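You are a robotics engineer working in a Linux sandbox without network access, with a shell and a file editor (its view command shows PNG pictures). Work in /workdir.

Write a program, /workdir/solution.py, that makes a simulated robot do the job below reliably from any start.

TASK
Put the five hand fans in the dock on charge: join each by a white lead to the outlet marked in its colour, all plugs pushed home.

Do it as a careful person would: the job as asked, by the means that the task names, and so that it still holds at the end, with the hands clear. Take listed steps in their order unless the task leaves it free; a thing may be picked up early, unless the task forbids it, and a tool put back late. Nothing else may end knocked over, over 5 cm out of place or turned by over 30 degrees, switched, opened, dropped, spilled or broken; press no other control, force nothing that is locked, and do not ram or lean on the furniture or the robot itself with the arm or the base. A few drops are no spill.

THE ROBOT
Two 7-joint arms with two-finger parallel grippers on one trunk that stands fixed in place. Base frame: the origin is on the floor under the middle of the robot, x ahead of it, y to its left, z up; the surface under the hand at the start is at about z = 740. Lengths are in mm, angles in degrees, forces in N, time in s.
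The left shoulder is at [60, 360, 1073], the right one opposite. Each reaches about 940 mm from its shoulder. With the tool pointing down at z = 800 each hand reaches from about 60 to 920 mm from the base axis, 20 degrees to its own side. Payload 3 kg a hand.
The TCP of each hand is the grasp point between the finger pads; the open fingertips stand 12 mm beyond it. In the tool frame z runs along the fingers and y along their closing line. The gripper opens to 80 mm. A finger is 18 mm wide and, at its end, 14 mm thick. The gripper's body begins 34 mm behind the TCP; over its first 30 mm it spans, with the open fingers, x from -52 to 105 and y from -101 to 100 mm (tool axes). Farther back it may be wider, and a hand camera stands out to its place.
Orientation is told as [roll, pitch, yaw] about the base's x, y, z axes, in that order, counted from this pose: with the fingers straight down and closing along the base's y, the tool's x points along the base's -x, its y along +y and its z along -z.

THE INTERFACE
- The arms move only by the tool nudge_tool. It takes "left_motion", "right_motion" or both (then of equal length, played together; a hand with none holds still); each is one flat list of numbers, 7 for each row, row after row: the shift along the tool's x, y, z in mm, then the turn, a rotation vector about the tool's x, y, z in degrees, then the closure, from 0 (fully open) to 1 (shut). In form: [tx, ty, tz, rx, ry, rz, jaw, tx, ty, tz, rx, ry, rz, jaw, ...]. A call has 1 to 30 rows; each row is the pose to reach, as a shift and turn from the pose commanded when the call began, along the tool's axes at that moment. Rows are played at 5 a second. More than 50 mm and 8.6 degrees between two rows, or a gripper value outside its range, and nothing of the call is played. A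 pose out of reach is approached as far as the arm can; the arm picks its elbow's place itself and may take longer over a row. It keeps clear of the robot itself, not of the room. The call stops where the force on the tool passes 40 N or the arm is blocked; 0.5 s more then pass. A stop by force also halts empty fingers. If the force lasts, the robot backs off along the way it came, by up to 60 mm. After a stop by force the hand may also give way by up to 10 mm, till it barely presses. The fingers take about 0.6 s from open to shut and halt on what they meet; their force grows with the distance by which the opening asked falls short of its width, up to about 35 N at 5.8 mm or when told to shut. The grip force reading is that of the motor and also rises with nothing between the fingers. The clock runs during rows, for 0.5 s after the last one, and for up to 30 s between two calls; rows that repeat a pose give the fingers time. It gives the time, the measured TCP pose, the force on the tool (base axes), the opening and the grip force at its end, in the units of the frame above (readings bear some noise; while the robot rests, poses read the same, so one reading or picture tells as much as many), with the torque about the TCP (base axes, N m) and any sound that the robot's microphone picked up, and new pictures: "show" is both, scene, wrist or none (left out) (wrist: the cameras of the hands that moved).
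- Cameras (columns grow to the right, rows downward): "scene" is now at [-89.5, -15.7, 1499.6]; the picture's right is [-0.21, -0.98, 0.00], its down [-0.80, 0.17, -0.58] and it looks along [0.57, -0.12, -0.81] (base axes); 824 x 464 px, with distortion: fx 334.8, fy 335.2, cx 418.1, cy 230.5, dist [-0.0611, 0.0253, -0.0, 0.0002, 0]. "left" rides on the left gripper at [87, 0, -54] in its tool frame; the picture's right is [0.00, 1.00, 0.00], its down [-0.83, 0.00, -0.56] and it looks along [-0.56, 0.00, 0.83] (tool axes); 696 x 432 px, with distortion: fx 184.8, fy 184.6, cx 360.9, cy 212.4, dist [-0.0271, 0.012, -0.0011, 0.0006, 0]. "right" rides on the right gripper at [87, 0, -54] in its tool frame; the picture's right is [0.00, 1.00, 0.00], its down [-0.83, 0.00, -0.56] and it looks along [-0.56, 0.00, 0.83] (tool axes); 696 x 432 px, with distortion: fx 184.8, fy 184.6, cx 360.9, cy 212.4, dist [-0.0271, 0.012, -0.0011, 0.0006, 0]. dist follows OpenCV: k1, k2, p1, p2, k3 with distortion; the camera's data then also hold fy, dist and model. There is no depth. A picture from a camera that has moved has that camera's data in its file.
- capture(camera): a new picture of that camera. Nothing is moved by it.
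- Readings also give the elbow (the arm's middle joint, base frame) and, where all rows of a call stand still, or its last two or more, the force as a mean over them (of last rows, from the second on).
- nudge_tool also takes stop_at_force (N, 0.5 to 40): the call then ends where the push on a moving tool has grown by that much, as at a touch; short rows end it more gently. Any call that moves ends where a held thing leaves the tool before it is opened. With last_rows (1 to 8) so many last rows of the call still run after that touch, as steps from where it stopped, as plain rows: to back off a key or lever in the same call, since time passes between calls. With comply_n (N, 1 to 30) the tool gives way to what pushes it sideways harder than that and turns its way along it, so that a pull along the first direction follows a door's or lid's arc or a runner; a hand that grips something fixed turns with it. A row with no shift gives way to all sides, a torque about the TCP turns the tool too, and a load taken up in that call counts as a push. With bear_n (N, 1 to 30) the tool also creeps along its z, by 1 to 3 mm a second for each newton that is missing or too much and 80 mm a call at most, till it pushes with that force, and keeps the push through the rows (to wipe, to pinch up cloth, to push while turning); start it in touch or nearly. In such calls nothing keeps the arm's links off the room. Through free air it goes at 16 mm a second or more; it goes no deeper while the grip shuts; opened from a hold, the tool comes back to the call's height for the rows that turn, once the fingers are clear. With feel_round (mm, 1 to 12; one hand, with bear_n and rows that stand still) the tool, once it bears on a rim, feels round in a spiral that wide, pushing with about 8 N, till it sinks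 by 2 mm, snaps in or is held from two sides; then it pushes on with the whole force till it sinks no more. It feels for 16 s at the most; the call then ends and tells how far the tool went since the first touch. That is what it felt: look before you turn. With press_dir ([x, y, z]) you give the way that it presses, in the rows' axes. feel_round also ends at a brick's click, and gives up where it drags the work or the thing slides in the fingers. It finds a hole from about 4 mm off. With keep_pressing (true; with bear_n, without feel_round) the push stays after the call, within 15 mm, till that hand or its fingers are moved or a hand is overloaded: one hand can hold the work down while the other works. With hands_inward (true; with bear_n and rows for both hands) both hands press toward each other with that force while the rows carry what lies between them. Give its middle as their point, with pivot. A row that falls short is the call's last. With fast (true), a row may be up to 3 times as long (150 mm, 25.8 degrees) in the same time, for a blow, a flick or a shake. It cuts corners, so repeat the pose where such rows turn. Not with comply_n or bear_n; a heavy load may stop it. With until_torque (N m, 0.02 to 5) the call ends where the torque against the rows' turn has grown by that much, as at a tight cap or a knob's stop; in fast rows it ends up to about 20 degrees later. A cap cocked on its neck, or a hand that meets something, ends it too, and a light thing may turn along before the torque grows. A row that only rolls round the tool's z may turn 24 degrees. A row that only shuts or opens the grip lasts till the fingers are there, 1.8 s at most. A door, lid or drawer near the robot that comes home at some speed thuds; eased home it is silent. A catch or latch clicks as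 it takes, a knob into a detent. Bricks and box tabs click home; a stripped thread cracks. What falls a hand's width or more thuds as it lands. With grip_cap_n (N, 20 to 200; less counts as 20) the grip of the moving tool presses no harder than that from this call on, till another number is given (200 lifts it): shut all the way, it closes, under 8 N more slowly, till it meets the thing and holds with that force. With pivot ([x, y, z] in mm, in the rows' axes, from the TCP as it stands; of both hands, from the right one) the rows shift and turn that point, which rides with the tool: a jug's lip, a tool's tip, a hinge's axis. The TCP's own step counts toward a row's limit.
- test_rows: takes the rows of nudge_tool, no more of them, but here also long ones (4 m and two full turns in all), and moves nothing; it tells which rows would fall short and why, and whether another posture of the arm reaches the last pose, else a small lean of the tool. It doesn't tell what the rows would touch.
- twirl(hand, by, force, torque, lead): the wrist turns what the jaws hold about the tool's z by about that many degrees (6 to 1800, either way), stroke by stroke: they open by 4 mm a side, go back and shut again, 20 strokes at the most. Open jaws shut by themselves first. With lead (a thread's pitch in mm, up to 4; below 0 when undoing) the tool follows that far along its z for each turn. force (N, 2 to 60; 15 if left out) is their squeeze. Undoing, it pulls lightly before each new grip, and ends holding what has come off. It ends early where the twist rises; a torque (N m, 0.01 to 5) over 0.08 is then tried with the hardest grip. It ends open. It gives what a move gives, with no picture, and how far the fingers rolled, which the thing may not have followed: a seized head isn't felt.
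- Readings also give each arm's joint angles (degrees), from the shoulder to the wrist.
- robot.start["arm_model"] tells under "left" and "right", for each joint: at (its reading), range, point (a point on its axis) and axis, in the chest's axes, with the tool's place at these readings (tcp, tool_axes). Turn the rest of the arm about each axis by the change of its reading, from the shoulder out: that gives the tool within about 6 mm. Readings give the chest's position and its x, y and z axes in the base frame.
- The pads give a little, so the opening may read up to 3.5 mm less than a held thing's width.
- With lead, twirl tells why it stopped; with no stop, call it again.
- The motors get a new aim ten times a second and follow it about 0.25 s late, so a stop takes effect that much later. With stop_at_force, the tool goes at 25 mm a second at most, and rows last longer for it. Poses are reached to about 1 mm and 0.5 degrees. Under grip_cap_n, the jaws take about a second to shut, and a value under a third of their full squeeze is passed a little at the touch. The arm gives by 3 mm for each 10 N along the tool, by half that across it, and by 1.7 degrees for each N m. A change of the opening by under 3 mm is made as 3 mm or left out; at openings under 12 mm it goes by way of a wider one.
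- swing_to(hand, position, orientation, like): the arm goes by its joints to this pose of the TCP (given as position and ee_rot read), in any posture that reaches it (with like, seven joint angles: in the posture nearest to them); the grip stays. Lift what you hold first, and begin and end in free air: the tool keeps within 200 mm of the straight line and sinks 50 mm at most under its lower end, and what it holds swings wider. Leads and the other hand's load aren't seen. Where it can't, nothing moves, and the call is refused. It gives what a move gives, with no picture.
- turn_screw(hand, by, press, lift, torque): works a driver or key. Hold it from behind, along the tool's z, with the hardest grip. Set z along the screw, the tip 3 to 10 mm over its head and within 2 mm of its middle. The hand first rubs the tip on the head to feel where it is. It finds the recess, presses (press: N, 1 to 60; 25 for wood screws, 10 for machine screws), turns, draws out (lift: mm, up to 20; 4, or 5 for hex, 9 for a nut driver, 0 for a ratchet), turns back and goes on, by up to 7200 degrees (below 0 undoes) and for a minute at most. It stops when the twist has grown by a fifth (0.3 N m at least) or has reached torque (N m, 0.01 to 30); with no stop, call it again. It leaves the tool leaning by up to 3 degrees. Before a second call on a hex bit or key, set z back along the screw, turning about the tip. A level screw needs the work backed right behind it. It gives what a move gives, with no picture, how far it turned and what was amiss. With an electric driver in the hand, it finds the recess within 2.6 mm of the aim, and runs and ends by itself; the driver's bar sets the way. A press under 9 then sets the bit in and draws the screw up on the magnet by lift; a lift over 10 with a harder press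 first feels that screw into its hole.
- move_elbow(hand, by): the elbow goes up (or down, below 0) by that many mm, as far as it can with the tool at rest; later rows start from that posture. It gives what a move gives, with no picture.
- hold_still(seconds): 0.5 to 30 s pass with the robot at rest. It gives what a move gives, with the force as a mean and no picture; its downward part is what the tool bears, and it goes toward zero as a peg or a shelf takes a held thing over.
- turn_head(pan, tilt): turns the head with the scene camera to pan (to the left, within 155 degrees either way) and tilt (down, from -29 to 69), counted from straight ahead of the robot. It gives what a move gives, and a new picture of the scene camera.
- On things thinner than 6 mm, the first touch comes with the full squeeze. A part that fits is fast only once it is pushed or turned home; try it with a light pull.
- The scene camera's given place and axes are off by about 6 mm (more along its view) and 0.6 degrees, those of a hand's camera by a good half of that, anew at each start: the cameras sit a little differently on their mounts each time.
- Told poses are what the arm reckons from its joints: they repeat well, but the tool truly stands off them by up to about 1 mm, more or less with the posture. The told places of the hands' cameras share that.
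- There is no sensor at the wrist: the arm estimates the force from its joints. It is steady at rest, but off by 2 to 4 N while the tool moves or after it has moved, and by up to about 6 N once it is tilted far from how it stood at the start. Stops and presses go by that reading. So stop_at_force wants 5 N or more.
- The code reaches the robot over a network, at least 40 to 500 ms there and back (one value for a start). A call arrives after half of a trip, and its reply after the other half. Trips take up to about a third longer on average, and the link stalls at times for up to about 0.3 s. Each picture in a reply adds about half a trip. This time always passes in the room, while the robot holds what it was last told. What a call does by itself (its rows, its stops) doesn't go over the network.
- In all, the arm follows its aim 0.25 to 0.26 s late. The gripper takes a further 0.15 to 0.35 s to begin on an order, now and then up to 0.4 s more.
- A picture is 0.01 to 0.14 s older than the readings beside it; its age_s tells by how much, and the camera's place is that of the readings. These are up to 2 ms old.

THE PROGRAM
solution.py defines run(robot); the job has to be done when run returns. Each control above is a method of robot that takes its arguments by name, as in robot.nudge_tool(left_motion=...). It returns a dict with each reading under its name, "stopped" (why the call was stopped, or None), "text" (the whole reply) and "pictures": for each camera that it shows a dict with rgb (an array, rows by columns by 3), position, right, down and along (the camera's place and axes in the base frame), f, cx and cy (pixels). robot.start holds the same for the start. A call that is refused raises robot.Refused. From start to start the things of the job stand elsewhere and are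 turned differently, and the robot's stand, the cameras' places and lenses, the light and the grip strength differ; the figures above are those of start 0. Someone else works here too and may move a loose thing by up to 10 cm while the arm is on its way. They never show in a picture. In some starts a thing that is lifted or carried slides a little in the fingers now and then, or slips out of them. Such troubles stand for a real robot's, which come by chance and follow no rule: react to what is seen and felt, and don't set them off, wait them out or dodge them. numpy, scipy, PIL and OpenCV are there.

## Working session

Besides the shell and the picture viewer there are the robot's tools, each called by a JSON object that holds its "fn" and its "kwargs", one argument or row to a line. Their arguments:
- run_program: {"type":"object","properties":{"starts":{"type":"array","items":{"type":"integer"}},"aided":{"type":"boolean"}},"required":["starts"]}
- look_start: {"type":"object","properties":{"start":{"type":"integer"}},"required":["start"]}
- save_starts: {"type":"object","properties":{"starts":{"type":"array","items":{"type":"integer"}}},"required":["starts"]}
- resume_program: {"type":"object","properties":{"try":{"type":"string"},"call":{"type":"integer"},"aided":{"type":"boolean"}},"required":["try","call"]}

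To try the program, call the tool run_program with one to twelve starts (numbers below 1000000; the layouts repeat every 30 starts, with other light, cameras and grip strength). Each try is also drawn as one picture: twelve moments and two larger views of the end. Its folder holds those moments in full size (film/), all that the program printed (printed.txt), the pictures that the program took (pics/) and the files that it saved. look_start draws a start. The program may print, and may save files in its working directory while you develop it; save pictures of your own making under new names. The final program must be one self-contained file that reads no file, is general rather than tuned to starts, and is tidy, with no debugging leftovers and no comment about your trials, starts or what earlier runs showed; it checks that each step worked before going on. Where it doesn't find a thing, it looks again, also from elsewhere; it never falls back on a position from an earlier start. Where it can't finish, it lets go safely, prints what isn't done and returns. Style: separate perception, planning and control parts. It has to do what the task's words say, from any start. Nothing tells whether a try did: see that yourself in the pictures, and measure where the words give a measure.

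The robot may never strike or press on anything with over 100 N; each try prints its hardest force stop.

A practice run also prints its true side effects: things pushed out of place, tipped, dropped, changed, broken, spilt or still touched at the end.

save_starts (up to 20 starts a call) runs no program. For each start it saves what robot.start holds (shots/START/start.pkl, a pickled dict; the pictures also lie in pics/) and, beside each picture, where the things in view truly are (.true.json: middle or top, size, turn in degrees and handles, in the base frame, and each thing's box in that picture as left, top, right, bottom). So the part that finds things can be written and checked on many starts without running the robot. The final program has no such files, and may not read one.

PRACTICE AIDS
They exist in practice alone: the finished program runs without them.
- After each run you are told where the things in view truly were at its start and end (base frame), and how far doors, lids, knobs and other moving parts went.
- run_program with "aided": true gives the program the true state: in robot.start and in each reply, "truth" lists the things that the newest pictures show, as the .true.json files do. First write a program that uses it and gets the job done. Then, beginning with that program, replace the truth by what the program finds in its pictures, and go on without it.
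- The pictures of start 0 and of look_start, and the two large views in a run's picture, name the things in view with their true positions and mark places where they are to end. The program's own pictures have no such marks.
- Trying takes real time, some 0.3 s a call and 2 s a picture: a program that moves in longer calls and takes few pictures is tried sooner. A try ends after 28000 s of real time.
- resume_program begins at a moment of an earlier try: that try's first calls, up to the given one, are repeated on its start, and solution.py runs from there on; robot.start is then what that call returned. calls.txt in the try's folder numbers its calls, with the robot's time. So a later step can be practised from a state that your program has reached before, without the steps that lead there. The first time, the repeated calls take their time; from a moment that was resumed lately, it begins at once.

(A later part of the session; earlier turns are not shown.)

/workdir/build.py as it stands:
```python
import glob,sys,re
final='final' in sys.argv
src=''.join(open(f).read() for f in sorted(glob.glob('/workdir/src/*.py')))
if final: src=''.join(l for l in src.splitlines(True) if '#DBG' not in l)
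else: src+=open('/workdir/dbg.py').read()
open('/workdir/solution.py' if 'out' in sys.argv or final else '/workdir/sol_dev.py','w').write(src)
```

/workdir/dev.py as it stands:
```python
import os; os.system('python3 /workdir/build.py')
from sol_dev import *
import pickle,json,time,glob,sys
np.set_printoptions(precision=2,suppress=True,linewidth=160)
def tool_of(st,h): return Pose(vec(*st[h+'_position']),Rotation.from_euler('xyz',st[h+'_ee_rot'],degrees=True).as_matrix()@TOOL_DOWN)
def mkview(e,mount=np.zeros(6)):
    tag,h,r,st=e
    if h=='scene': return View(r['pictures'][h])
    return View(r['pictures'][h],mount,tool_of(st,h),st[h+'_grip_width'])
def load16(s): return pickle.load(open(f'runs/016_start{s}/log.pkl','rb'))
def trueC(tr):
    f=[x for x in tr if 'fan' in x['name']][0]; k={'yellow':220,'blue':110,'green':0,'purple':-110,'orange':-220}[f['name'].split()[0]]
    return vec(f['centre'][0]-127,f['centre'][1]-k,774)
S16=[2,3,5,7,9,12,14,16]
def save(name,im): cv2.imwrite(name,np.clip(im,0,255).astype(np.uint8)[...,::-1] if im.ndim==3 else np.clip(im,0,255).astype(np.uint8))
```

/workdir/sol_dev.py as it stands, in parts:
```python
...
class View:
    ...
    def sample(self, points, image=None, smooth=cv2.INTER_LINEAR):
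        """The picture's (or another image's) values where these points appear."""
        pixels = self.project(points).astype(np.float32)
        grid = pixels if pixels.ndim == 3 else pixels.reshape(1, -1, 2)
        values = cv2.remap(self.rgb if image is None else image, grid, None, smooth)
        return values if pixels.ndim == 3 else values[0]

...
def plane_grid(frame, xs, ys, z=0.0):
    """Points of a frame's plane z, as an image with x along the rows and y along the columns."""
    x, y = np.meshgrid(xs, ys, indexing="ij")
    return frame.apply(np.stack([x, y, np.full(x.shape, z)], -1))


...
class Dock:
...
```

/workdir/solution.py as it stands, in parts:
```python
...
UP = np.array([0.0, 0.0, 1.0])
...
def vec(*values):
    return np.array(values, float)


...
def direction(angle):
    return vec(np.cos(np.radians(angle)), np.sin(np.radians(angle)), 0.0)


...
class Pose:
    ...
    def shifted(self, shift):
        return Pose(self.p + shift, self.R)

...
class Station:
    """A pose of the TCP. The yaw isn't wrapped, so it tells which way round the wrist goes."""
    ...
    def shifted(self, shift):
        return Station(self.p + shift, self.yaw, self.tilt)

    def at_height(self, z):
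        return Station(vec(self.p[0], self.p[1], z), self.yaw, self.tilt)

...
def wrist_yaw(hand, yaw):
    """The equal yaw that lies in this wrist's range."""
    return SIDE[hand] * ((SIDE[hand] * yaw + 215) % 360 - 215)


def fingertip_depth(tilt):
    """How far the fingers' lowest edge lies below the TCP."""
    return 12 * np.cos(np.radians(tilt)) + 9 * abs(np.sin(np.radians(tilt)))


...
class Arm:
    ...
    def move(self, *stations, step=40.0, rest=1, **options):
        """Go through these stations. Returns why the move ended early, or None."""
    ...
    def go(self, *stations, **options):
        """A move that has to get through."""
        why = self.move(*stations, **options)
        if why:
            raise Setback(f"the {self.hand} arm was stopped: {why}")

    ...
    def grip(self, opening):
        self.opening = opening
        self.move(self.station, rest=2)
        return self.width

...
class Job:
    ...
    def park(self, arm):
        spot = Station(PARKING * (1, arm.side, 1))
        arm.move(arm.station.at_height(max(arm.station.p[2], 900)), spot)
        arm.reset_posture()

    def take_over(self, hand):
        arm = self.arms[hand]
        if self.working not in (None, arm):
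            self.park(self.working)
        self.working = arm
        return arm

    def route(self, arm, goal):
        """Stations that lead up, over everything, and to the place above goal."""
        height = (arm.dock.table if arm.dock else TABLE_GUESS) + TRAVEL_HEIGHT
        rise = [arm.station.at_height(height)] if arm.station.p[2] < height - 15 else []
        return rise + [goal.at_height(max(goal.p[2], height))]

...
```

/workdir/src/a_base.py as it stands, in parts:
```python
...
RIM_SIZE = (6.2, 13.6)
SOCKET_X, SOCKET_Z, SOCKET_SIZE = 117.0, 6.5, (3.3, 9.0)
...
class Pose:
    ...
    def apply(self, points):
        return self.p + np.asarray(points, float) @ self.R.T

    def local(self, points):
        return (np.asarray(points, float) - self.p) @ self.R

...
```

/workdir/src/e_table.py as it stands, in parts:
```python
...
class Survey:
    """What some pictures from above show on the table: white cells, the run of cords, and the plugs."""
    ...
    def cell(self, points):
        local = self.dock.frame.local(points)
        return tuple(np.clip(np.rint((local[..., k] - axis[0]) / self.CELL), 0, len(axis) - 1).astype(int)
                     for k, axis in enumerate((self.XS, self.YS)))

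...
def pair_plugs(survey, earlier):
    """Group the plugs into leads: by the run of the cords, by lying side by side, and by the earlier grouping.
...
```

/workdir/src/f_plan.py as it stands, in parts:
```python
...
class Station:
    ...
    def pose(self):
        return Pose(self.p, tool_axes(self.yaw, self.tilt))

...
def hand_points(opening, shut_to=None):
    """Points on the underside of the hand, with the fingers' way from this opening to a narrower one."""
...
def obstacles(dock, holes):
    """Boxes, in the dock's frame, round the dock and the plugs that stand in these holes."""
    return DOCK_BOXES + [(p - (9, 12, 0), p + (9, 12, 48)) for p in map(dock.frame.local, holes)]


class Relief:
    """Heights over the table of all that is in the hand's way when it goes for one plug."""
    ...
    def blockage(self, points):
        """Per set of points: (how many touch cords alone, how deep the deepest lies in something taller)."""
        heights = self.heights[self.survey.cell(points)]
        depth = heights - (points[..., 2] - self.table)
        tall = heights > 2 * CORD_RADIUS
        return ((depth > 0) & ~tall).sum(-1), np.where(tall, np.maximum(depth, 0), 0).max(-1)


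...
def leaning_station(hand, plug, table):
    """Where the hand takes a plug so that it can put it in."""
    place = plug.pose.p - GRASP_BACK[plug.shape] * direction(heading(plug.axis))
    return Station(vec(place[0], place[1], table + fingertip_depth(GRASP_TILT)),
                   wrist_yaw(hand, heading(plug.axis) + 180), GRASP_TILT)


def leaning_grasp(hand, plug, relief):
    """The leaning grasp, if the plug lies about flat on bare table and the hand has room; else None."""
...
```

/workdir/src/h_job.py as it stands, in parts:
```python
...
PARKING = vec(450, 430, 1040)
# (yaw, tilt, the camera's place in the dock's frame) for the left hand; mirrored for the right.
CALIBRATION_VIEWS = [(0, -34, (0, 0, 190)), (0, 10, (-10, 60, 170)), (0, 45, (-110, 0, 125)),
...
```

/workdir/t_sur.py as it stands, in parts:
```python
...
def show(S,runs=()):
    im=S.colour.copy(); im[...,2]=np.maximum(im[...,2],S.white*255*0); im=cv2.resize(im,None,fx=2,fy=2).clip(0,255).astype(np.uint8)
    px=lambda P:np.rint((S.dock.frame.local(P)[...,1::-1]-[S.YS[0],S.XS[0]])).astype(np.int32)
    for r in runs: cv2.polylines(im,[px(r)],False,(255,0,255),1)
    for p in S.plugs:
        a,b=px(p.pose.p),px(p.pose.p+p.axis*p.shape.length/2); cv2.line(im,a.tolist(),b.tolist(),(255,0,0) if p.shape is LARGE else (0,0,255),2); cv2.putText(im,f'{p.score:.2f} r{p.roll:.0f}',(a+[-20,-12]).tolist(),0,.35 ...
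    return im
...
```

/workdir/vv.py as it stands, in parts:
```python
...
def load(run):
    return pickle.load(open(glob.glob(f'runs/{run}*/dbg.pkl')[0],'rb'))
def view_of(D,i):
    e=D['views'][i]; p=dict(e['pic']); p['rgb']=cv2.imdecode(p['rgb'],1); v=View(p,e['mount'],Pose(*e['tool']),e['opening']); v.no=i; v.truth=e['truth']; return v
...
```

View /workdir/runs/021_start1/film.png

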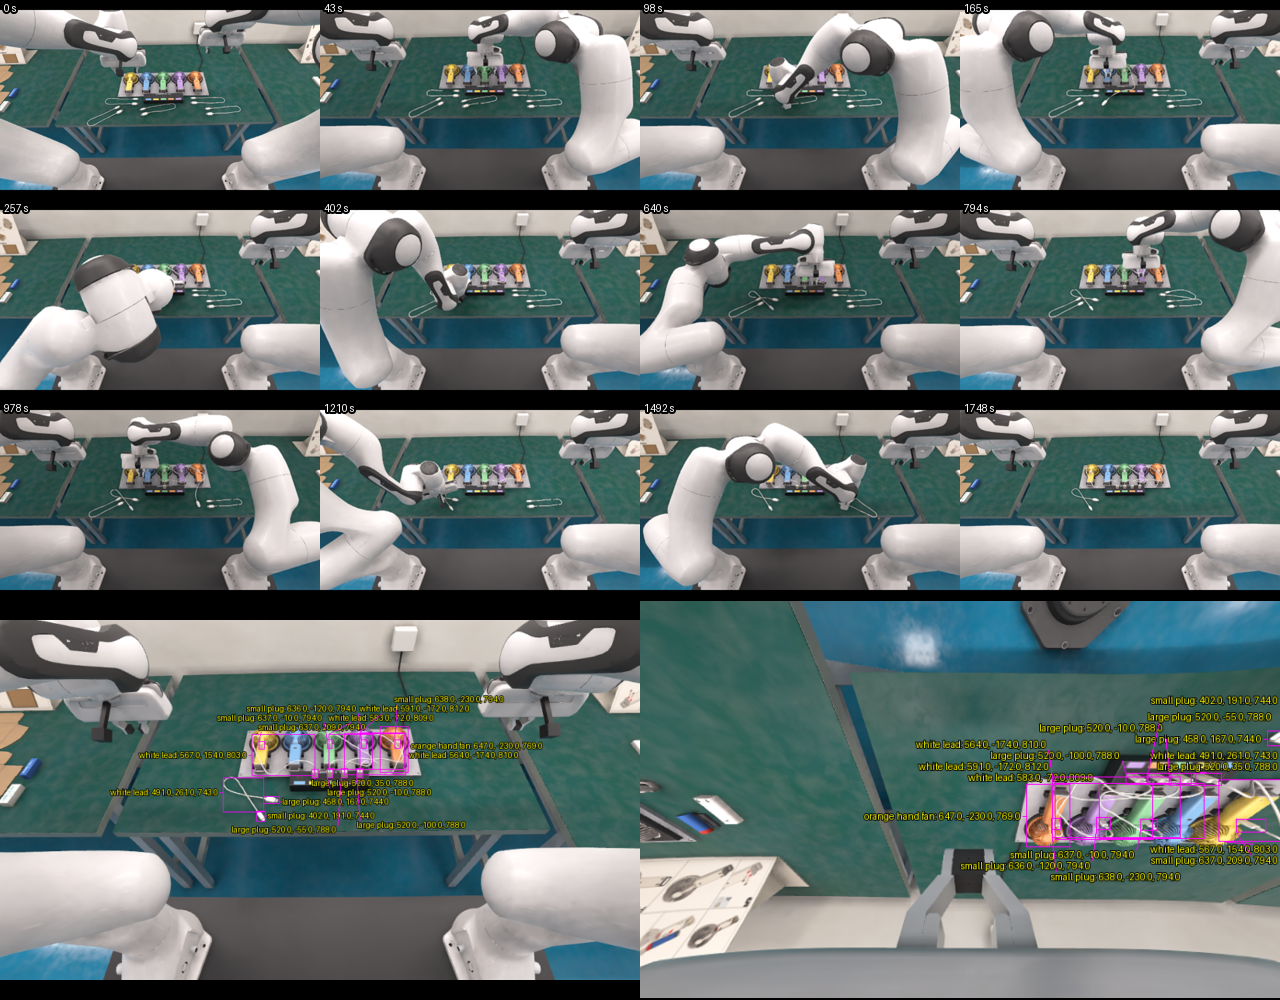

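```bash
cd /workdir; awk -F'[][]' '$2>=1215' runs/021_start1/log.txt | grep -v "survey\|close\|leads" | cut -c1-140 | head -75; grep -A2 "slide" runs/021_start1/log.txt | cut -c1-140 | grep -v survey
```

```text
[1215] grip 16.1
[1218] down 0.9 [ 0.4  0.5 -0.2]
[1247] down -0.91 [ 0.8 -1.9  3. ]
[1249] grip 16.4 0.0
[1255] held 226 l[520.  33. 879.] h88 r88 p-88 s0.36 e[ 1.  -0.5 -0.4] tilt1
[1255] held change [-0.4  0.3 -0. ] [ 0.   0.  -1.5] 16.4
[1255] hole [-0.2  1.2] 44.67
[1259] aim 0 [ 0.5 -0.9  2.6]
[1263]    ! heard: snap
[1263] push [-0.3  0.  -9.5] [-1.   1.9  0.6] ['snap'] 16.4
[1266] after 227
[1266] FAN 4 -168.0
[1298] down -1.1 [-2.4 -0.9  1.7]
[1300] grip 12.2 0.0
[1307] held 234 s[ 637. -230.  882.] h-108 r72 p-89 s0.58 e[ 1.8 -0.2  1. ] tilt2
[1307] held change [-0.1 -0.2 -0. ] [-0.   0.1  0.9] 12.2
[1307] hole [ 1.5 -2.6] 39.43
[1311] aim 0 [0.1 0.6 3.3]
[1314] push [0.2 0.1 0.4] [-0.1 -0.8  3.7] [] 12.2
[1317] aim -1.5 [-1.4  0.4  2.8]
[1319] push [-1.2  0.2  0.3] [-0.5 -0.7  2.7] [] 12.2
[1322] aim 1.5 [1.7 0.2 2.3]
[1324] push [1.8 0.2 0.5] [ 0.6 -1.6  3.9] [] 12.2
[1328] aim -3 [-2.5  0.   2.4]
[1330] push [-2.7 -0.3  0.3] [ 0.9 -1.6  2. ] [] 12.2
[1333] aim 3 [ 2.9 -0.1  2.5]
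[1335] push [3.1 0.1 0. ] [-0.1  0.9  2.7] [] 12.2
[1336] after 235
[1336] SETBACK the small plug didn't go into its hole
[1345] down 0.5 [-2.  -0.3  3.5]
[1373] down -0.8 [-3.4 -1.9  4.8]
[1377] down 0.4 [-4.9 -4.6  8.3]
[1378] grip 12.2 1.93
[1385] held 242 s[ 637. -230.  881.] h179 r1 p-89 s0.45 e[ 1.1 -0.5  1.3] tilt4
[1385] held change [ 0.1 -0.  -0. ] [-0.   0.1 -0. ] 12.2
[1385] hole [ 0.8 -2.5] 40.67
[1389] aim 0 [-0.  -0.   2.9]
[1391] push [-0.1  0.2  0.1] [-0.8 -1.5  1.2] [] 12.2
[1394] aim -1.5 [-1.2 -0.   2.5]
[1397] push [-1.1  0.1  0.1] [-0.8 -1.7  3. ] [] 12.2
[1400] aim 1.5 [ 1.8 -0.   2.8]
[1402] push [1.6 0.1 0.3] [ 0.7 -2.8  2. ] [] 12.2
[1406] aim -3 [-3.1 -0.4  2.4]
[1408] push [-2.8 -0.4  0.1] [ 0.3 -0.8  1.8] [] 12.2
[1411] aim 3 [ 2.9 -0.3  2.6]
[1413] push [ 2.8 -0.4  0. ] [ 0.9 -2.1  3.5] [] 12.2
[1414] after 243
[1414] SETBACK the small plug didn't go into its hole
[1423] down 3.1 [-1.6 -1.8  2.8]
[1439]    ! right hand out of reach, approached as far as the arm can: row 4 (row 4: the arm is stretched; short by 5.0 mm and 0.0 degrees)
[1453] down -0.9 [-3.6 -0.3  4.5]
[1455] grip 13.8 0.06
[1455] SETBACK the fingers didn't shut cleanly on the small plug
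[1475] relay large 0.86 [ 423.3 -232.9  754. ] -106.18 0 [ 390.3 -101.6  754. ] -90.0
[1495] down 0.21 [ 0.   1.2 -0.9]
[1497] grip 16.1
[1501] down 0.31 [-0.6  1.6 -0.3]
[1518] relay small 0.48 [ 451.2 -278.5  754. ] -67.85 0 [ 402.4 -176.6  754. ] 60.0
[1537] down 0.61 [ 1.   1.9 -0.6]
[1538] grip 13.5
[1545] down 1.12 [ 1.   1.6 -0.3]
[1561] relay small 4.83 [ 394.1 -186.6  755.9] 53.09 -15 [ 385.4 -185.3  755.8] 60.0
[1580] down 0.79 [0.1 2.1 2.5]
[1582] grip 13.5
[1585] down 0.86 [0.1 0.3 1.1]
[1618] down -0.31 [1.7 0.  2.2]
[1622] down 1.5 [-1.   0.8  3.4]
[1624] grip 12.2 3.98
[1629] held 279 s[ 638. -232.  881.] h-91 r89 p-89 s0.58 e[0.2 0.3 0.9] tilt1
[1629] held change [-0.5 -0.2 -0. ] [-0.   0.1  1. ] 12.2
[1629] hole not seen
[1633] aim 0 [ 0.1 -0.2  2.9]
[1636] push [ 0.2  0.1 -1.2] [-0.9  2.3  0.7] [] 12.2
[1640] aim -1.5 [-2.1  0.5  3. ]
[1643] push [-1.8 -0.6 -1.1] [-0.5  1.7 -1.1] [] 12.2
[278] slide small [530.7 162.5 760.7] 0 [-24. -24.   0.]
[290] down -1.63 [0.2 1.8 1.6]
--
[324] slide small [513.5 149.7 760.7] 0 [-7.1 -7.1  0. ]
[339] down -1.42 [ 0.9 -0.4  0.4]
--
[352] slide small [512.7 147.1 760.7] -30 [-7.1 -7.1  0. ]
[367] down -1.33 [ 1.3  1.3 -1.3]
--
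[670] slide small [ 526.3 -197.1  760.9] 0 [-9.6 23.1  0. ]
[683] down -1.25 [-1.  -2.2  3.3]
--
[698] slide small [ 523.2 -187.2  761. ] 0 [-9.6 23.1  0. ]
[712] down -1.25 [-1.2 -0.4  0. ]
```

```bash
cd /workdir; cat > d6.py <<'E'
from vv import *
from t_sur import show
def boxes_for(D,k,seated):
    d=D['surveys'][k]['dock']; dock=Dock(Pose(d[0],d[1]),d[2],d[3],d[4]); return dock,obstacles(dock,[dock.sockets[f] if s=='s' else dock.outlets[dock.outlet_of_fan[f]] for s,f in seated])
def at(D,t): return min(range(len(D['surveys'])),key=lambda k:abs(D['surveys'][k]['t']-t))
def why(run,items):
    D=load(run); ims=[]
    for t,hand,c,seated in items:
        k=at(D,t); dock,b=boxes_for(D,k,seated); S=Survey([view_of(D,i) for i in D['surveys'][k]['views']],dock,b); L=pair_plugs(S,[])
        p=min(S.plugs,key=lambda p:np.linalg.norm(dock.frame.local(p.pose.p)[:2]-c)); R=Relief(S,L,p); st=leaning_station(hand,p,R.table)
        P=st.pose.apply(hand_points(p.shape.body[1]+6,p.shape.body[1]))
        print(t,p.roll,p.pitch,p.lowest,st.yaw,R.blockage(P),leaning_grasp(hand,p,R) is not None)
        im=show(S); h=np.kron(R.heights>0,np.ones((2,2),bool)); im[h]=im[h]*0.5+(100,60,0)
        bad=R.heights[S.cell(P)]>P[:,2]-R.table
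        for q,bb in zip(dock.frame.local(P),bad):
            if q[2]<-25 or bb: cv2.circle(im,(int(q[1]-S.YS[0]),int(q[0]-S.XS[0])),1 if bb else 0,(255,0,0) if bb else (0,255,255),-1)
        y=int(c[1]-S.YS[0]); ims.append(cv2.resize(im[90:330,y-150:y+150],None,fx=1.4,fy=1.4))
    save('v/m.png',np.hstack(ims))
if __name__=='__main__': why('021_start1',[(201,'right',(-125,131),[('s',2)]),(563,'left',(-114,195),[('s',2),('l',2)]),(908,'right',(-91,-195),[('s',2),('l',2),('s',3)])])
E
python3 d6.py
```

```text
201 0.007258580560061339 -0.027788717815366983 741.244886008346 -40.7101329128044 (np.int64(0), np.float64(8.381501361467713)) False
563 0.01195086167769009 -0.016627503507058206 741.2667949248784 46.50814242261623 (np.int64(0), np.float64(5.6049102956931165)) False
908 0.0053675050364806074 -0.019185831683449703 741.4633111483173 8.920081483780933 (np.int64(0), np.float64(5.562955766379332)) False
```

View /workdir/v/m.png

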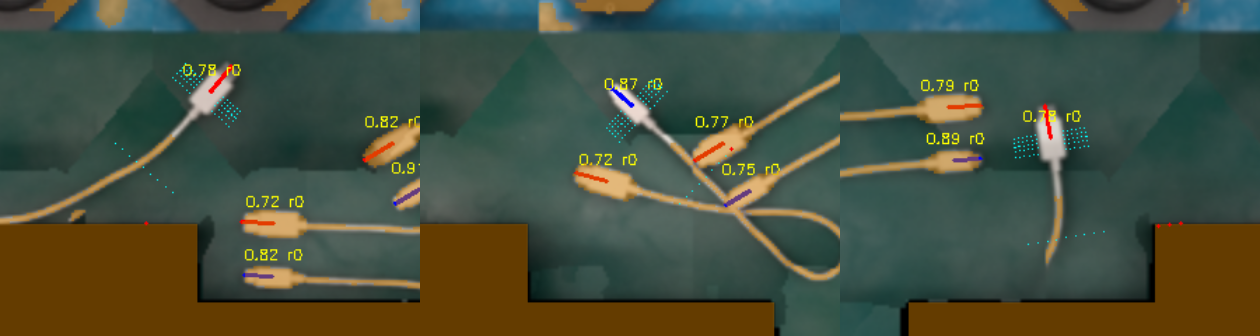

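```bash
cd /workdir; python3 vv.py 021_start1 3 2.2 270,130,460,330 234 235 279 226 213 51; awk -F'[][]' '$2>=1640' runs/021_start1/log.txt | grep -v "survey\|close\|leads" | cut -c1-140 | head -30
```

```text
[1640] aim -1.5 [-2.1  0.5  3. ]
[1643] push [-1.8 -0.6 -1.1] [-0.5  1.7 -1.1] [] 12.2
[1646] aim 1.5 [1.7 0.5 2.2]
[1650]    ! heard: snap
[1650] push [ 1.3  0.3 -7.9] [-1.   1.1 -0.8] ['snap'] 12.2
[1652] after 280
[1670] relay large 3.62 [ 440.6 -132.6  756.1] -42.17 15 [ 430.8 -182.4  756.1] -45.0
[1683] down -0.61 [-2.1 -1.7  0.7]
[1685] grip 15.9
[1688] down -0.21 [-0.2 -1.5 -0.9]
[1716] down -0.3 [ 0.3 -1.7  2. ]
[1717] grip 16.4 0.0
[1723] held 293 l[520. -55. 878.] h96 r84 p-89 s0.41 e[ 2.2 -0.1  0.8] tilt1
[1723] held change [-0.6  0.3 -0. ] [-0.   0.  -0.6] 16.4
[1723] hole [ 0.1 -0.1] 26.59
[1727] aim 0 [-0.3  0.2  2.7]
[1730]    ! heard: snap
[1730] push [ 0.   0.2 -8.4] [-1.3 -1.3  2.6] ['snap'] 16.4
[1733] after 294
[1741] final 298
```

View /workdir/v/m.png

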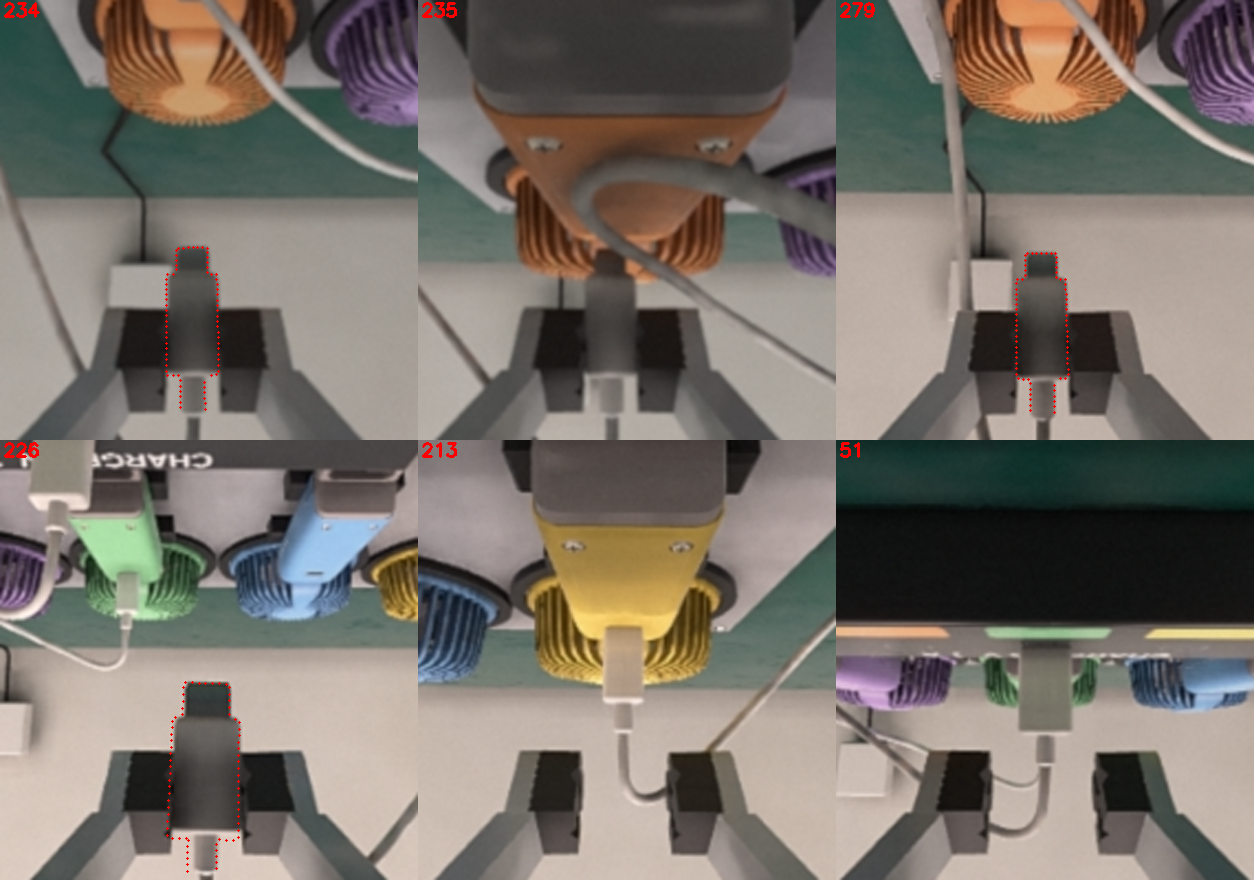

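```bash
cd /workdir; grep -v "survey\|close\|held \|down\|aim\|heard\|after\|grip 1[26]" runs/021_start7/log.txt | sed 's/left hand//; s/right hand//; s/out of reach, approached as far as the arm can/OOR/' | awk '/leads/{match($0,/\*\[[^]]*\]/); printf "%s %s\n",$1,substr($0,RSTART,RLENGTH); next}{print}' | cut -c1-125 | head -150
```

```text
[24] dock left [-1.2  3.9  1.  -0.   0.2 -0.1] [520.8 -59.4 774.3] 0.01 [np.int64(1), np.int64(0), np.int64(2), np.int64(4), 
[55] dock right [-1.4  1.1  2.1 -0.4  0.   0.3] [519.9 -60.1 773.5] -0.02 [np.int64(1), np.int64(0), np.int64(2), np.int64(4)
[66] FAN 2 -168.0
[86] *[-60,81 -97,87 d18c]
[86] slide small [459.3  21.2 759.5] 0 [-13.   31.4   0. ]
[114] *[-63,90 -98,88 d25c]
[114] slide small [456.   30.5 759.5] 0 [-9.6 23.1  0. ]
[142] *[-67,98 -98,88 d16c]
[142] slide small [452.5  38.  759.5] 0 [-6.5 15.7  0. ]
[170] *[-71,102 -97,88 d17c]
[170] slide small [448.3  42.2 759.5] 0 [ 0. 17.  0.]
[198] *[-72,106 -98,88 d15c]
[198] slide small [447.5  46.2 759.5] 0 [ 0. 17.  0.]
[226] *[-73,107 -98,88 d16c]
[226] slide small [446.5  46.9 759.5] 0 [ 0. 17.  0.]
[254] *[-73,108 -98,88 d15c]
[254] relay small 4.68 [446.5  58.4 754.6] 87.93 15 [ 389.9 -140.1  754.6] 90.0
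[291] *[-108,-84 -103,59 d50c]
[291] relay small 0.31 [ 411.1 -145.   752.7] 50.7 0 [ 413.9 -150.1  752.7] 90.0
[327] *[-102,-80 -103,59 d31c]
[353] hole [-0.4  0. ] 85.89
[360] push [-0.3  0.6 -0.7] [0.2 0.4 2.4] [] 12.2
[365] push [-0.9 -0.3 -2.5] [ 1.5  2.3 -1.4] [] 12.2
[371] push [ 1.5  0.2 -0.4] [1.  1.8 0.5] [] 12.2
[377] push [-3.   0.6 -0.4] [0.7 1.7 2.5] [] 12.2
[383] push [ 2.8  0.1 -0.3] [0.4 2.  0.5] [] 12.2
[384] SETBACK the small plug didn't go into its hole
[412] *[-70,-76 -90,43 d89c]
[412] relay small 1.41 [ 449.6 -131.9  752.7] 85.54 0 [ 389.9 -145.1  752.7] 90.0
[431] grip 7.0
[449] *[-109,-80 -98,26 d104]
[449] relay small 0.85 [ 410.3 -140.4  752.7] 105.5 0 [ 425.9 -135.1  752.7] 90.0
[486] *[-91,-76 -98,26 d95]
[486] relay small 0.71 [ 428.2 -136.4  752.7] 91.48 0 [ 413.9 -150.1  752.7] 90.0
[511] FAN 1 -168.0
[526]    !  OOR: row 4 (row 4: the arm is stretched; short by 7.0 mm and 0.0 degrees)
[526] *[-8,168 -44,179 d21c]
[526] relay small 0.87 [512.3 109.1 753.5] -107.07 0 [498.7 180.6 753.5] -105.0
[545] grip 11.8
[565]    !  OOR: row 4 (row 4: the arm is stretched; short by 6.0 mm and 0.0 degrees)
[565] *[-18,228 -44,190 d25c]
[565] relay small 1.65 [503.5 173.4 753.5] -109.55 0 [500.  200.5 753.5] -105.0
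[602]    !  OOR: row 4 (row 4: the arm is stretched; short by 6.0 mm and 0.0 degrees)
[602] *[-14,236 -44,196 d21c]
[602] relay small 2.36 [506.1 177.3 755.5] -106.15 -15 [486.7 195.6 755.5] -105.0
[640]    !  OOR: row 4 (row 4: the arm is stretched; short by 6.0 mm and 0.0 degrees)
[640] *[-28,241 -45,204 d26c]
[640] relay small 4.9 [495.3 191.7 755.5] -109.86 15 [489.3 220.3 755.5] -105.0
[678]    !  OOR: row 4 (row 4: the arm is stretched; short by 6.0 mm and 0.0 degrees)
[678] *[-28,255 -46,215 d27c]
[703] hole [-0.5 -0.2] 88.46
[710] push [-0.1 -0.2 -3.6] [ 1.5 -0.4  3.3] [] 12.2
[713] push [-0.7 -0.4 -7.2] [1.6 0.4 4. ] ['snap'] 12.2
[727]    !  OOR: row 4 (row 4: the arm is stretched; short by 7.0 mm and 0.0 degrees)
[727] *[- -40,206 d43]
[727] relay large 0.42 [480.1 146.6 753.5] 21.69 0 [486.7 285.6 753.5] -15.0
[764]    !  OOR: row 4 (row 4: the arm is stretched; short by 6.0 mm and 0.0 degrees)
[764] *[- -31,343 d32]
[790] hole [-0.1 -0.1] 45.02
[796] push [ 0.1 -0.3 -6.4] [ 0.9 -1.3 -3. ] [] 16.6
[799] push [-0.1 -0.1 -8.9] [-0.9  1.5 21. ] ['snap'] 16.6
[802] FAN 3 -168.0
[821] *[-2,-216 -40,-224 d18c]
[821] slide small [ 517.1 -276.8  759.5] 0 [ 0. 17.  0.]
[850] *[-1,-208 -39,-224 d19c]
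[850] relay small 3.8 [ 516.2 -258.8  754.6] 100.06 -15 [ 495.2 -335.5  754.6] 105.0
[887] *[-20,-281 -43,-248 d20c]
[887] slide small [ 499.3 -341.3  759.5] 0 [15.7  6.5  0. ]
[915] *[-16,-278 -43,-248 d14c]
[915] relay small 6.0 [ 506.7 -347.5  754.6] 109.94 15 [ 512.4 -369.8  754.6] 105.0
[933] grip 11.8
[953] *[-9,-292 -42,-253 d14c]
[976] hole [-0.4  0.2] 93.36
[984] push [ 0.3 -0.3 -6.6] [1.3 1.6 0. ] ['snap'] 12.2
[998] *[- -36,-239 d36]
[998] relay large 0.19 [ 483.  -299.7  752.7] 0.66 0 [ 485.8 -390.1  752.7] 90.0
[1035] *[- -38,-322 d34]
[1035] relay large 0.27 [ 480.9 -382.1  752.7] 46.63 0 [ 485.8 -390.1  752.7] 90.0
[1071] *[- -36,-323 d33]
[1071] relay large 0.31 [ 483.5 -383.1  752.7] 51.3 0 [ 485.8 -390.1  752.7] 90.0
[1108] *[- -36,-323 d33]
[1108] relay large 0.32 [ 482.9 -383.4  752.7] 51.83 0 [ 485.8 -390.1  752.7] 90.0
[1144] *[- -31,-322 d33]
[1144] relay large 0.36 [ 488.2 -382.6  752.7] 55.62 0 [ 485.8 -390.1  752.7] 90.0
[1180] *[- -37,-318 d34]
[1180] relay large 0.29 [ 482.7 -378.7  752.7] 49.08 0 [ 485.8 -390.1  752.7] 90.0
[1216] *[- -36,-322 d33]
[1216] relay large 0.31 [ 482.8 -382.8  752.7] 51.06 0 [ 485.8 -390.1  752.7] 90.0
[1252] *[- -36,-320 d34]
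[1252] relay large 0.28 [ 483.3 -380.7  752.7] 48.44 0 [ 485.8 -390.1  752.7] 90.0
[1290] *[- -31,-323 d33]
[1290] relay large 0.36 [ 488.  -383.9  752.7] 55.93 0 [ 485.8 -390.1  752.7] 90.0
[1325] *[- -36,-321 d33]
[1325] relay large 0.3 [ 483.1 -381.9  752.7] 49.9 0 [ 485.8 -390.1  752.7] 90.0
[1362] *[- -36,-323 d33]
[1362] relay large 0.33 [ 483.4 -384.   752.7] 52.51 0 [ 485.8 -390.1  752.7] 90.0
[1398] *[- -34,-324 d33]
[1398] relay large 0.34 [ 485.  -384.4  752.7] 53.88 0 [ 485.8 -390.1  752.7] 90.0
[1422] FAN 0 -168.0
[1442]    !  OOR: row 4 (row 4: the arm is stretched; short by 6.0 mm and 0.0 degrees)
[1442] *[-82,169 -120,169 d8c]
[1466] hole [-0.3  2.8] 59.57
[1473] push [-0.  -0.2 -0.6] [ 1.2 -0.3  4.1] [] 12.2
[1478] push [-2.   0.5 -0.5] [ 0.6 -0.2  5. ] [] 12.2
[1484] push [ 1.4 -0.2 -0.7] [0.2 0.2 5.3] [] 12.2
[1489] push [-3.5  0.3 -0.5] [0.1 0.1 4.5] [] 12.2
[1495] push [ 2.9 -0.1 -0.5] [ 0.6 -0.5  4.3] [] 12.2
[1496] SETBACK the small plug didn't go into its hole
[1519] *[-83,175 -81,157 d53c]
[1519] relay small 1.6 [438.4 121.4 760.2] -104.87 0 [392.   65.4 752.8] -105.0
[1537] grip 13.3
[1557] *[-131,121 -76,151 d97]
[1583] hole [-0.6  2.3] 80.05
[1590] push [-0.3 -0.3 -0.7] [ 0.7 -0.7  4.5] [] 12.2
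[1596] push [-1.3  0.8 -0.5] [ 0.7 -0.2  3.8] [] 12.2
[1601] push [ 1.5  0.1 -0.4] [ 0.9 -0.6  4.6] [] 12.2
[1607] push [-2.8 -0.4 -0.5] [ 2.9 -0.3  5.8] [] 12.2
[1612] push [ 3.6  0.1 -0.2] [ 2.3 -0.6  4.2] [] 12.2
[1613] SETBACK the small plug didn't go into its hole
[1638]    !  OOR: row 3 (row 3: the arm is stretched; short by 17.0 mm and 0.0 degrees)
[1638] *[-132,124 -67,118 d51c]
[1638] relay small 2.34 [390.3  74.6 757.5] -104.08 0 [390.7  40.3 757.5] -90.0
[1667]    !  OOR: row 14 (row 14: the arm is stretched; short by 8.0 mm and 2.0 degrees)
[1678] *[-130,92 -68,118 d92]
[1678] relay small 0.8 [390.3  33.4 755.5] -99.78 0 [390.7 120.6 755.5] -105.0
[1717]    !  OOR: row 3 (row 3: the arm is stretched; short by 17.0 mm and 0.0 degrees)
[1717] *[-127,184 -68,117 d31c]
[1734] grip 14.1 0.02
[1734] SETBACK the fingers didn't shut cleanly on the small plug
[1755] *[-126,184 -67,116 d27c]
[1755] relay small 0.62 [393.3 124.7 752.7] 81.78 0 [390.   29.9 752.7] 90.0
[1771] grip 13.7
[1792] *[-133,88 -73,117 d88]
[1792] relay small 0.65 [386.1  28.3 754.4] 84.58 0 [414.  104.9 754.4] 90.0
[1831] *[-104,168 -72,115 d30c]
[1848] grip 14.1 0.02
[1848] SETBACK the fingers didn't shut cleanly on the small plug
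[1852]    !  OOR: row 3 (row 3: the arm would meet the other arm; short by 37.0 mm and 0.0 degrees)
[1866]    !  OOR: row 2 (row 2: the arm would meet the other arm; short by 10.0 mm and 0.0 degrees) | stopped 
[1867]    !  OOR: row 3 (row 3: the arm would meet the other arm; short by 35.0 mm and 1.0 degrees) | stopped 
[1867] *[-93,-187 -130,-191 d85]
[1867] SETBACK the small plug can't be got at
[1895]    !  OOR: row 1 (row 1: the arm would meet the other arm; short by 9.0 mm and 1.0 degrees)
[1896]    !  OOR: row 1 (row 1: the arm would meet the other arm; short by 38.0 mm and 2.0 degrees)
[1896] *[-93,-187 -130,-191 d85]
[1896] SETBACK the small plug can't be got at
[1912]    !  OOR: row 1 (row 1: the arm would meet the other arm; short by 9.0 mm and 0.0 degrees)
[1914]    !  OOR: row 1 (row 1: the arm would meet the other arm; short by 37.0 mm and 1.0 degrees)
[1915]    !  OOR: row 1 (row 1: the arm would meet the other arm; short by 38.0 mm and 1.0 degrees)
[1922] *[-91,-185 -130,-191 d93]
```

```bash
cd /workdir; cat > d7.py <<'E'
from vv import *
# hole crops at the 'held' views
def holes(runs,maxn=16):
    ims=[]
    for run in runs:
        D=load(run)
        for tag,no,name,p,R,s in D['plugs']:
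            if tag!='held': continue
            v=view_of(D,no); e=[e for e in D['surveys'] if e['views'][-1]<no][-1]; d=e['dock']; H=d[3] if name=='small' else d[2]; h=min(H,key=lambda h:np.linalg.norm((h-p)[:2]))
            im=v.sample(plane_grid(Pose(h,d[1]),np.arange(24,-24,-.3),np.arange(24,-24,-.3)),smooth=cv2.INTER_CUBIC).clip(0,255).astype(np.uint8).copy()
            sz=SOCKET_SIZE if name=='small' else RIM_SIZE
            for a in(-1,1):
                for b in(-1,1): cv2.circle(im,(int(80+a*sz[1]/.6),int(80+b*sz[0]/.6)),1,(255,0,0),-1)
            cv2.putText(im,f'{no} t{D["views"][no]["t"]:.0f}',(2,12),0,.45,(255,255,255),1); ims.append(im)
    ims=ims[:maxn]; ims+=[ims[0]*0]*(-len(ims)%8); save('v/m.png',np.vstack([np.hstack(ims[i:i+8]) for i in range(0,len(ims),8)]))
if __name__=='__main__': holes(sys.argv[1:],32)
E
python3 d7.py 021_start1 021_start7
```

```text
(no output)
```

View /workdir/v/m.png

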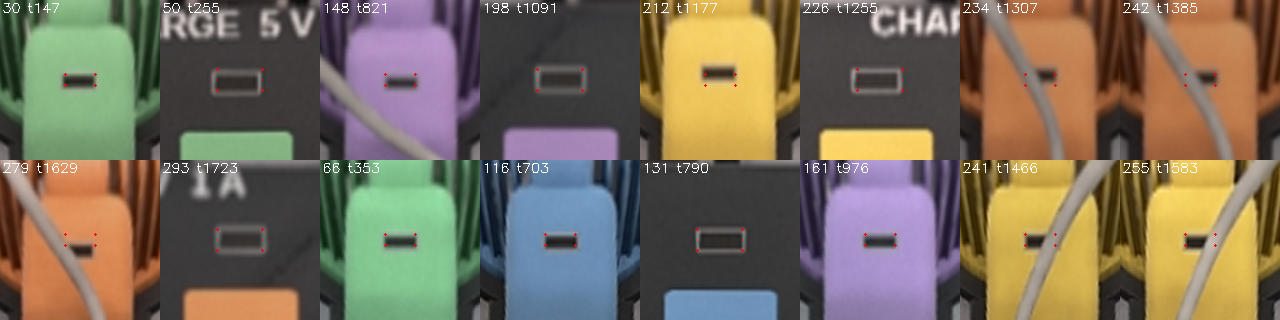

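```bash
cd /workdir; cat > exp1.py <<'E'

def run(robot):
    J=Job(robot)
    for a in J.arms.values(): J.park(a)
    arm=J.take_over('right'); arm.opening=0
    def find(c):
        r=robot.capture(camera=arm.hand); T=[x for x in r['truth'] if 'plug' in x['name']]
        x=min(T,key=lambda x:np.linalg.norm(x['centre']-c)); return vec(*x['centre']),x['yaw']+90,x['tilt']
    c=vec(459,22,744)
    for depth,sh,yaw,off in((2,(0,15,0),0,0),(3.5,(0,-15,0),0,0),(5,(0,15,0),0,0),(3.5,(-8,0,0),0,0),(3.5,(0,-10,0),0,-4),(3.5,(0,10,0),0,7),(3.5,(0,-10,0),90,0)):
        s=Station(vec(c[0]+off,c[1],759.5),yaw)
        arm.go(*J.route(arm,s),s.shifted(12*UP)); arm.move(s.shifted(-3*UP),step=3,stop_at_force=6); z=arm.pose.p[2]; f0=arm.force
        s=arm.station.at_height(z-depth); arm.move(s); f1=arm.force; p0=arm.pose.p
        arm.move(s.shifted(vec(*sh)),step=3); f2=arm.force; p1=arm.pose.p
        arm.go(arm.station.shifted(60*UP).shifted(vec(0,0,0))); c2,h,t=find(c)
        print(depth,sh,yaw,off,'z',round(z,1),f0,f1,f2,'hand',p1-p0,'plug',c2-c,h,t); c=c2
    # cage regrasp on the large plug of the middle lead
    arm.go(*J.route(arm,Station(vec(450,0,880),0,-34))); c,h,t=find(vec(422,28,744)); print(c,h,t)
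    yaw=wrist_yaw('right',h+180); arm.opening=27
    g=Station(vec(c[0],c[1],753.2),yaw)
    arm.go(*J.route(arm,g),g.shifted(15*UP)); arm.go(g,step=4); print(arm.grip(0))
    e=Station(vec(385,-60,753.2),yaw+30)
    arm.go(g.shifted(30*UP),e.shifted(30*UP),e.shifted(8*UP),step=20); arm.move(e.shifted(-1*UP),step=3,stop_at_force=6); print(arm.pose.p,find(e.p))
    print(arm.grip(21),find(e.p)); ax=direction(e.yaw+180)
    way=[Station(e.p-7*ax*t/-48,e.yaw,t).at_height(741.8+fingertip_depth(t)) for t in np.linspace(-6,-48,8)]
    arm.go(*way,rest=1); print(arm.pose.p-way[-1].p,arm.force,find(e.p))
    arm.move(way[-1].shifted(-4*UP),step=3,stop_at_force=6); print(arm.pose.p,arm.grip(0),find(e.p))
    arm.go(arm.station.shifted(60*UP)); print(arm.pose.p,find(e.p+60*UP))
E
python3 build.py out; cat exp1.py >> solution.py
```

```text
(no output)
```

{"fn": "run_program", "kwargs": {
  "starts": [7],
  "aided": true
}}

```text
start 7: the program ran to its end; ended at 90 s after 63 calls; force stops 3, the hardest at 40 N; side effects: charging lead3 a is still touched; picture: runs/022_start7/film.png
truly, at the start (base frame, mm): white lead middle [513.0, 222.0, 742.0]; large plug middle [475.0, 120.0, 744.0], turned 163.0 degrees; small plug middle [512.0, 109.0, 744.0], turned 163.0 degrees; white lead middle [418.0, 218.0, 742.0]; large plug middle [399.0, 109.0, 744.0], turned 180.0 degrees; small plug middle [437.0, 109.0, 744.0], turned 180.0 degrees; white lead middle [421.0, -83.0, 742.0]; large plug middle [422.0, 28.0, 744.0], turned -10.0 degrees; small plug middle [459.0, 22.0, 744.0], turned -11.0 degrees; white lead middle [520.0, -389.0, 742.0]; large plug middle [480.0, -285.0, 744.0], turned 11.0 degrees; small plug middle [518.0, -277.0,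 744.0], turned 11.0 degrees; white lead middle [420.0, -358.0, 742.0]; large plug middle [390.0, -251.0, 744.0], turned 6.0 degrees; small plug middle [428.0, -247.0, 744.0], turned 6.0 degrees; yellow hand fan middle [647.0, 160.0, 769.0], turned -90.0 degrees
truly, at the end (base frame, mm): white lead middle [513.0, 222.0, 742.0]; large plug middle [475.0, 120.0, 744.0], turned 163.0 degrees; small plug middle [512.0, 109.0, 744.0], turned 163.0 degrees; white lead middle [418.0, 218.0, 742.0]; large plug middle [399.0, 109.0, 744.0], turned 180.0 degrees; small plug middle [437.0, 109.0, 744.0], turned 180.0 degrees; white lead middle [450.0, -137.0, 758.0]; large plug middle [385.0, -59.0, 803.0], turned 19.0 degrees; small plug middle [454.0, -14.0, 744.0], turned 4.0 degrees; white lead middle [520.0, -389.0, 742.0]; large plug middle [480.0, -285.0, 744.0], turned 11.0 degrees; small plug middle [518.0, -277.0, 744.0], turned 11.0 degrees; white lead middle [420.0, -358.0, 742.0]; large plug middle [390.0, -251.0, 744.0], turned 6.0 degrees; small plug middle [428.0, -247.0, 744.0], turned 6.0 degrees; green hand fan middle [647.0, -60.0, 769.0], turned -90.0 degrees
2 (0, 15, 0) 0 0 z 759.3 [ 0.9 -0.7  1.6] [-0.5 -2.1  6.3] [ 0.5 -1.   2.1] hand [ 0.7 12.   0.4] plug [1. 6. 0.] 79.0 90
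3.5 (0, -15, 0) 0 0 z 759.5 [-0.1  0.5  1. ] [-2.  -1.4  8.4] [-1.7  4.1 10. ] hand [ -0.1 -12.4   0.2] plug [ 0. -7.  0.] 79.0 90
5 (0, 15, 0) 0 0 z 759.7 [0.2 0.8 1.8] [-2.9 -2.7 13. ] [ 0.1 -0.2  1. ] hand [ 1.7  3.8 -0.2] plug [1. 3. 0.] 79.0 90
3.5 (-8, 0, 0) 0 0 z 759.6 [ 1.3 -0.4  1.1] [-0.9 -2.4  8.6] [ 5.9 -0.3  8.1] hand [-5.8  1.   0. ] plug [-4.  0.  0.] 80.0 90
3.5 (0, -10, 0) 0 -4 z 759.7 [0.  0.1 1.8] [-2.1 -2.   8.8] [-0.8  4.4  7. ] hand [ 0.4 -8.  -0.2] plug [ 0. -5.  0.] 80.0 90
3.5 (0, 10, 0) 0 7 z 759.7 [0.7 0.3 1. ] [-1.2 -1.6  8.1] [ 0.4 -0.6  0.9] hand [1.7 6.8 0. ] plug [1. 4. 0.] 80.0 90
3.5 (0, -10, 0) 90 0 z 759.7 [-0.3 -0.3  1.1] [-2.3 -2.3  8.4] [-0.4  5.2  7.4] hand [ 0.5 -7.7  0. ] plug [ 0. -7.  0.] 80.0 90
[422.  28. 744.] 79.0 90
16.3
[384.9 -60.8 753.1] (array([384., -60., 745.]), 109.0, 90)
21.5 (array([384., -59., 744.]), 108.0, 90)
[0.2 0.5 1.4] [0.4 1.8 3.8] (array([384., -59., 744.]), 108.0, 90)
[387.7 -66.5 757.8] 16.3 (array([385., -59., 745.]), 108.0, 90)
[388.1 -66.5 817.1] (array([385., -59., 803.]), 109.0, 90)
```

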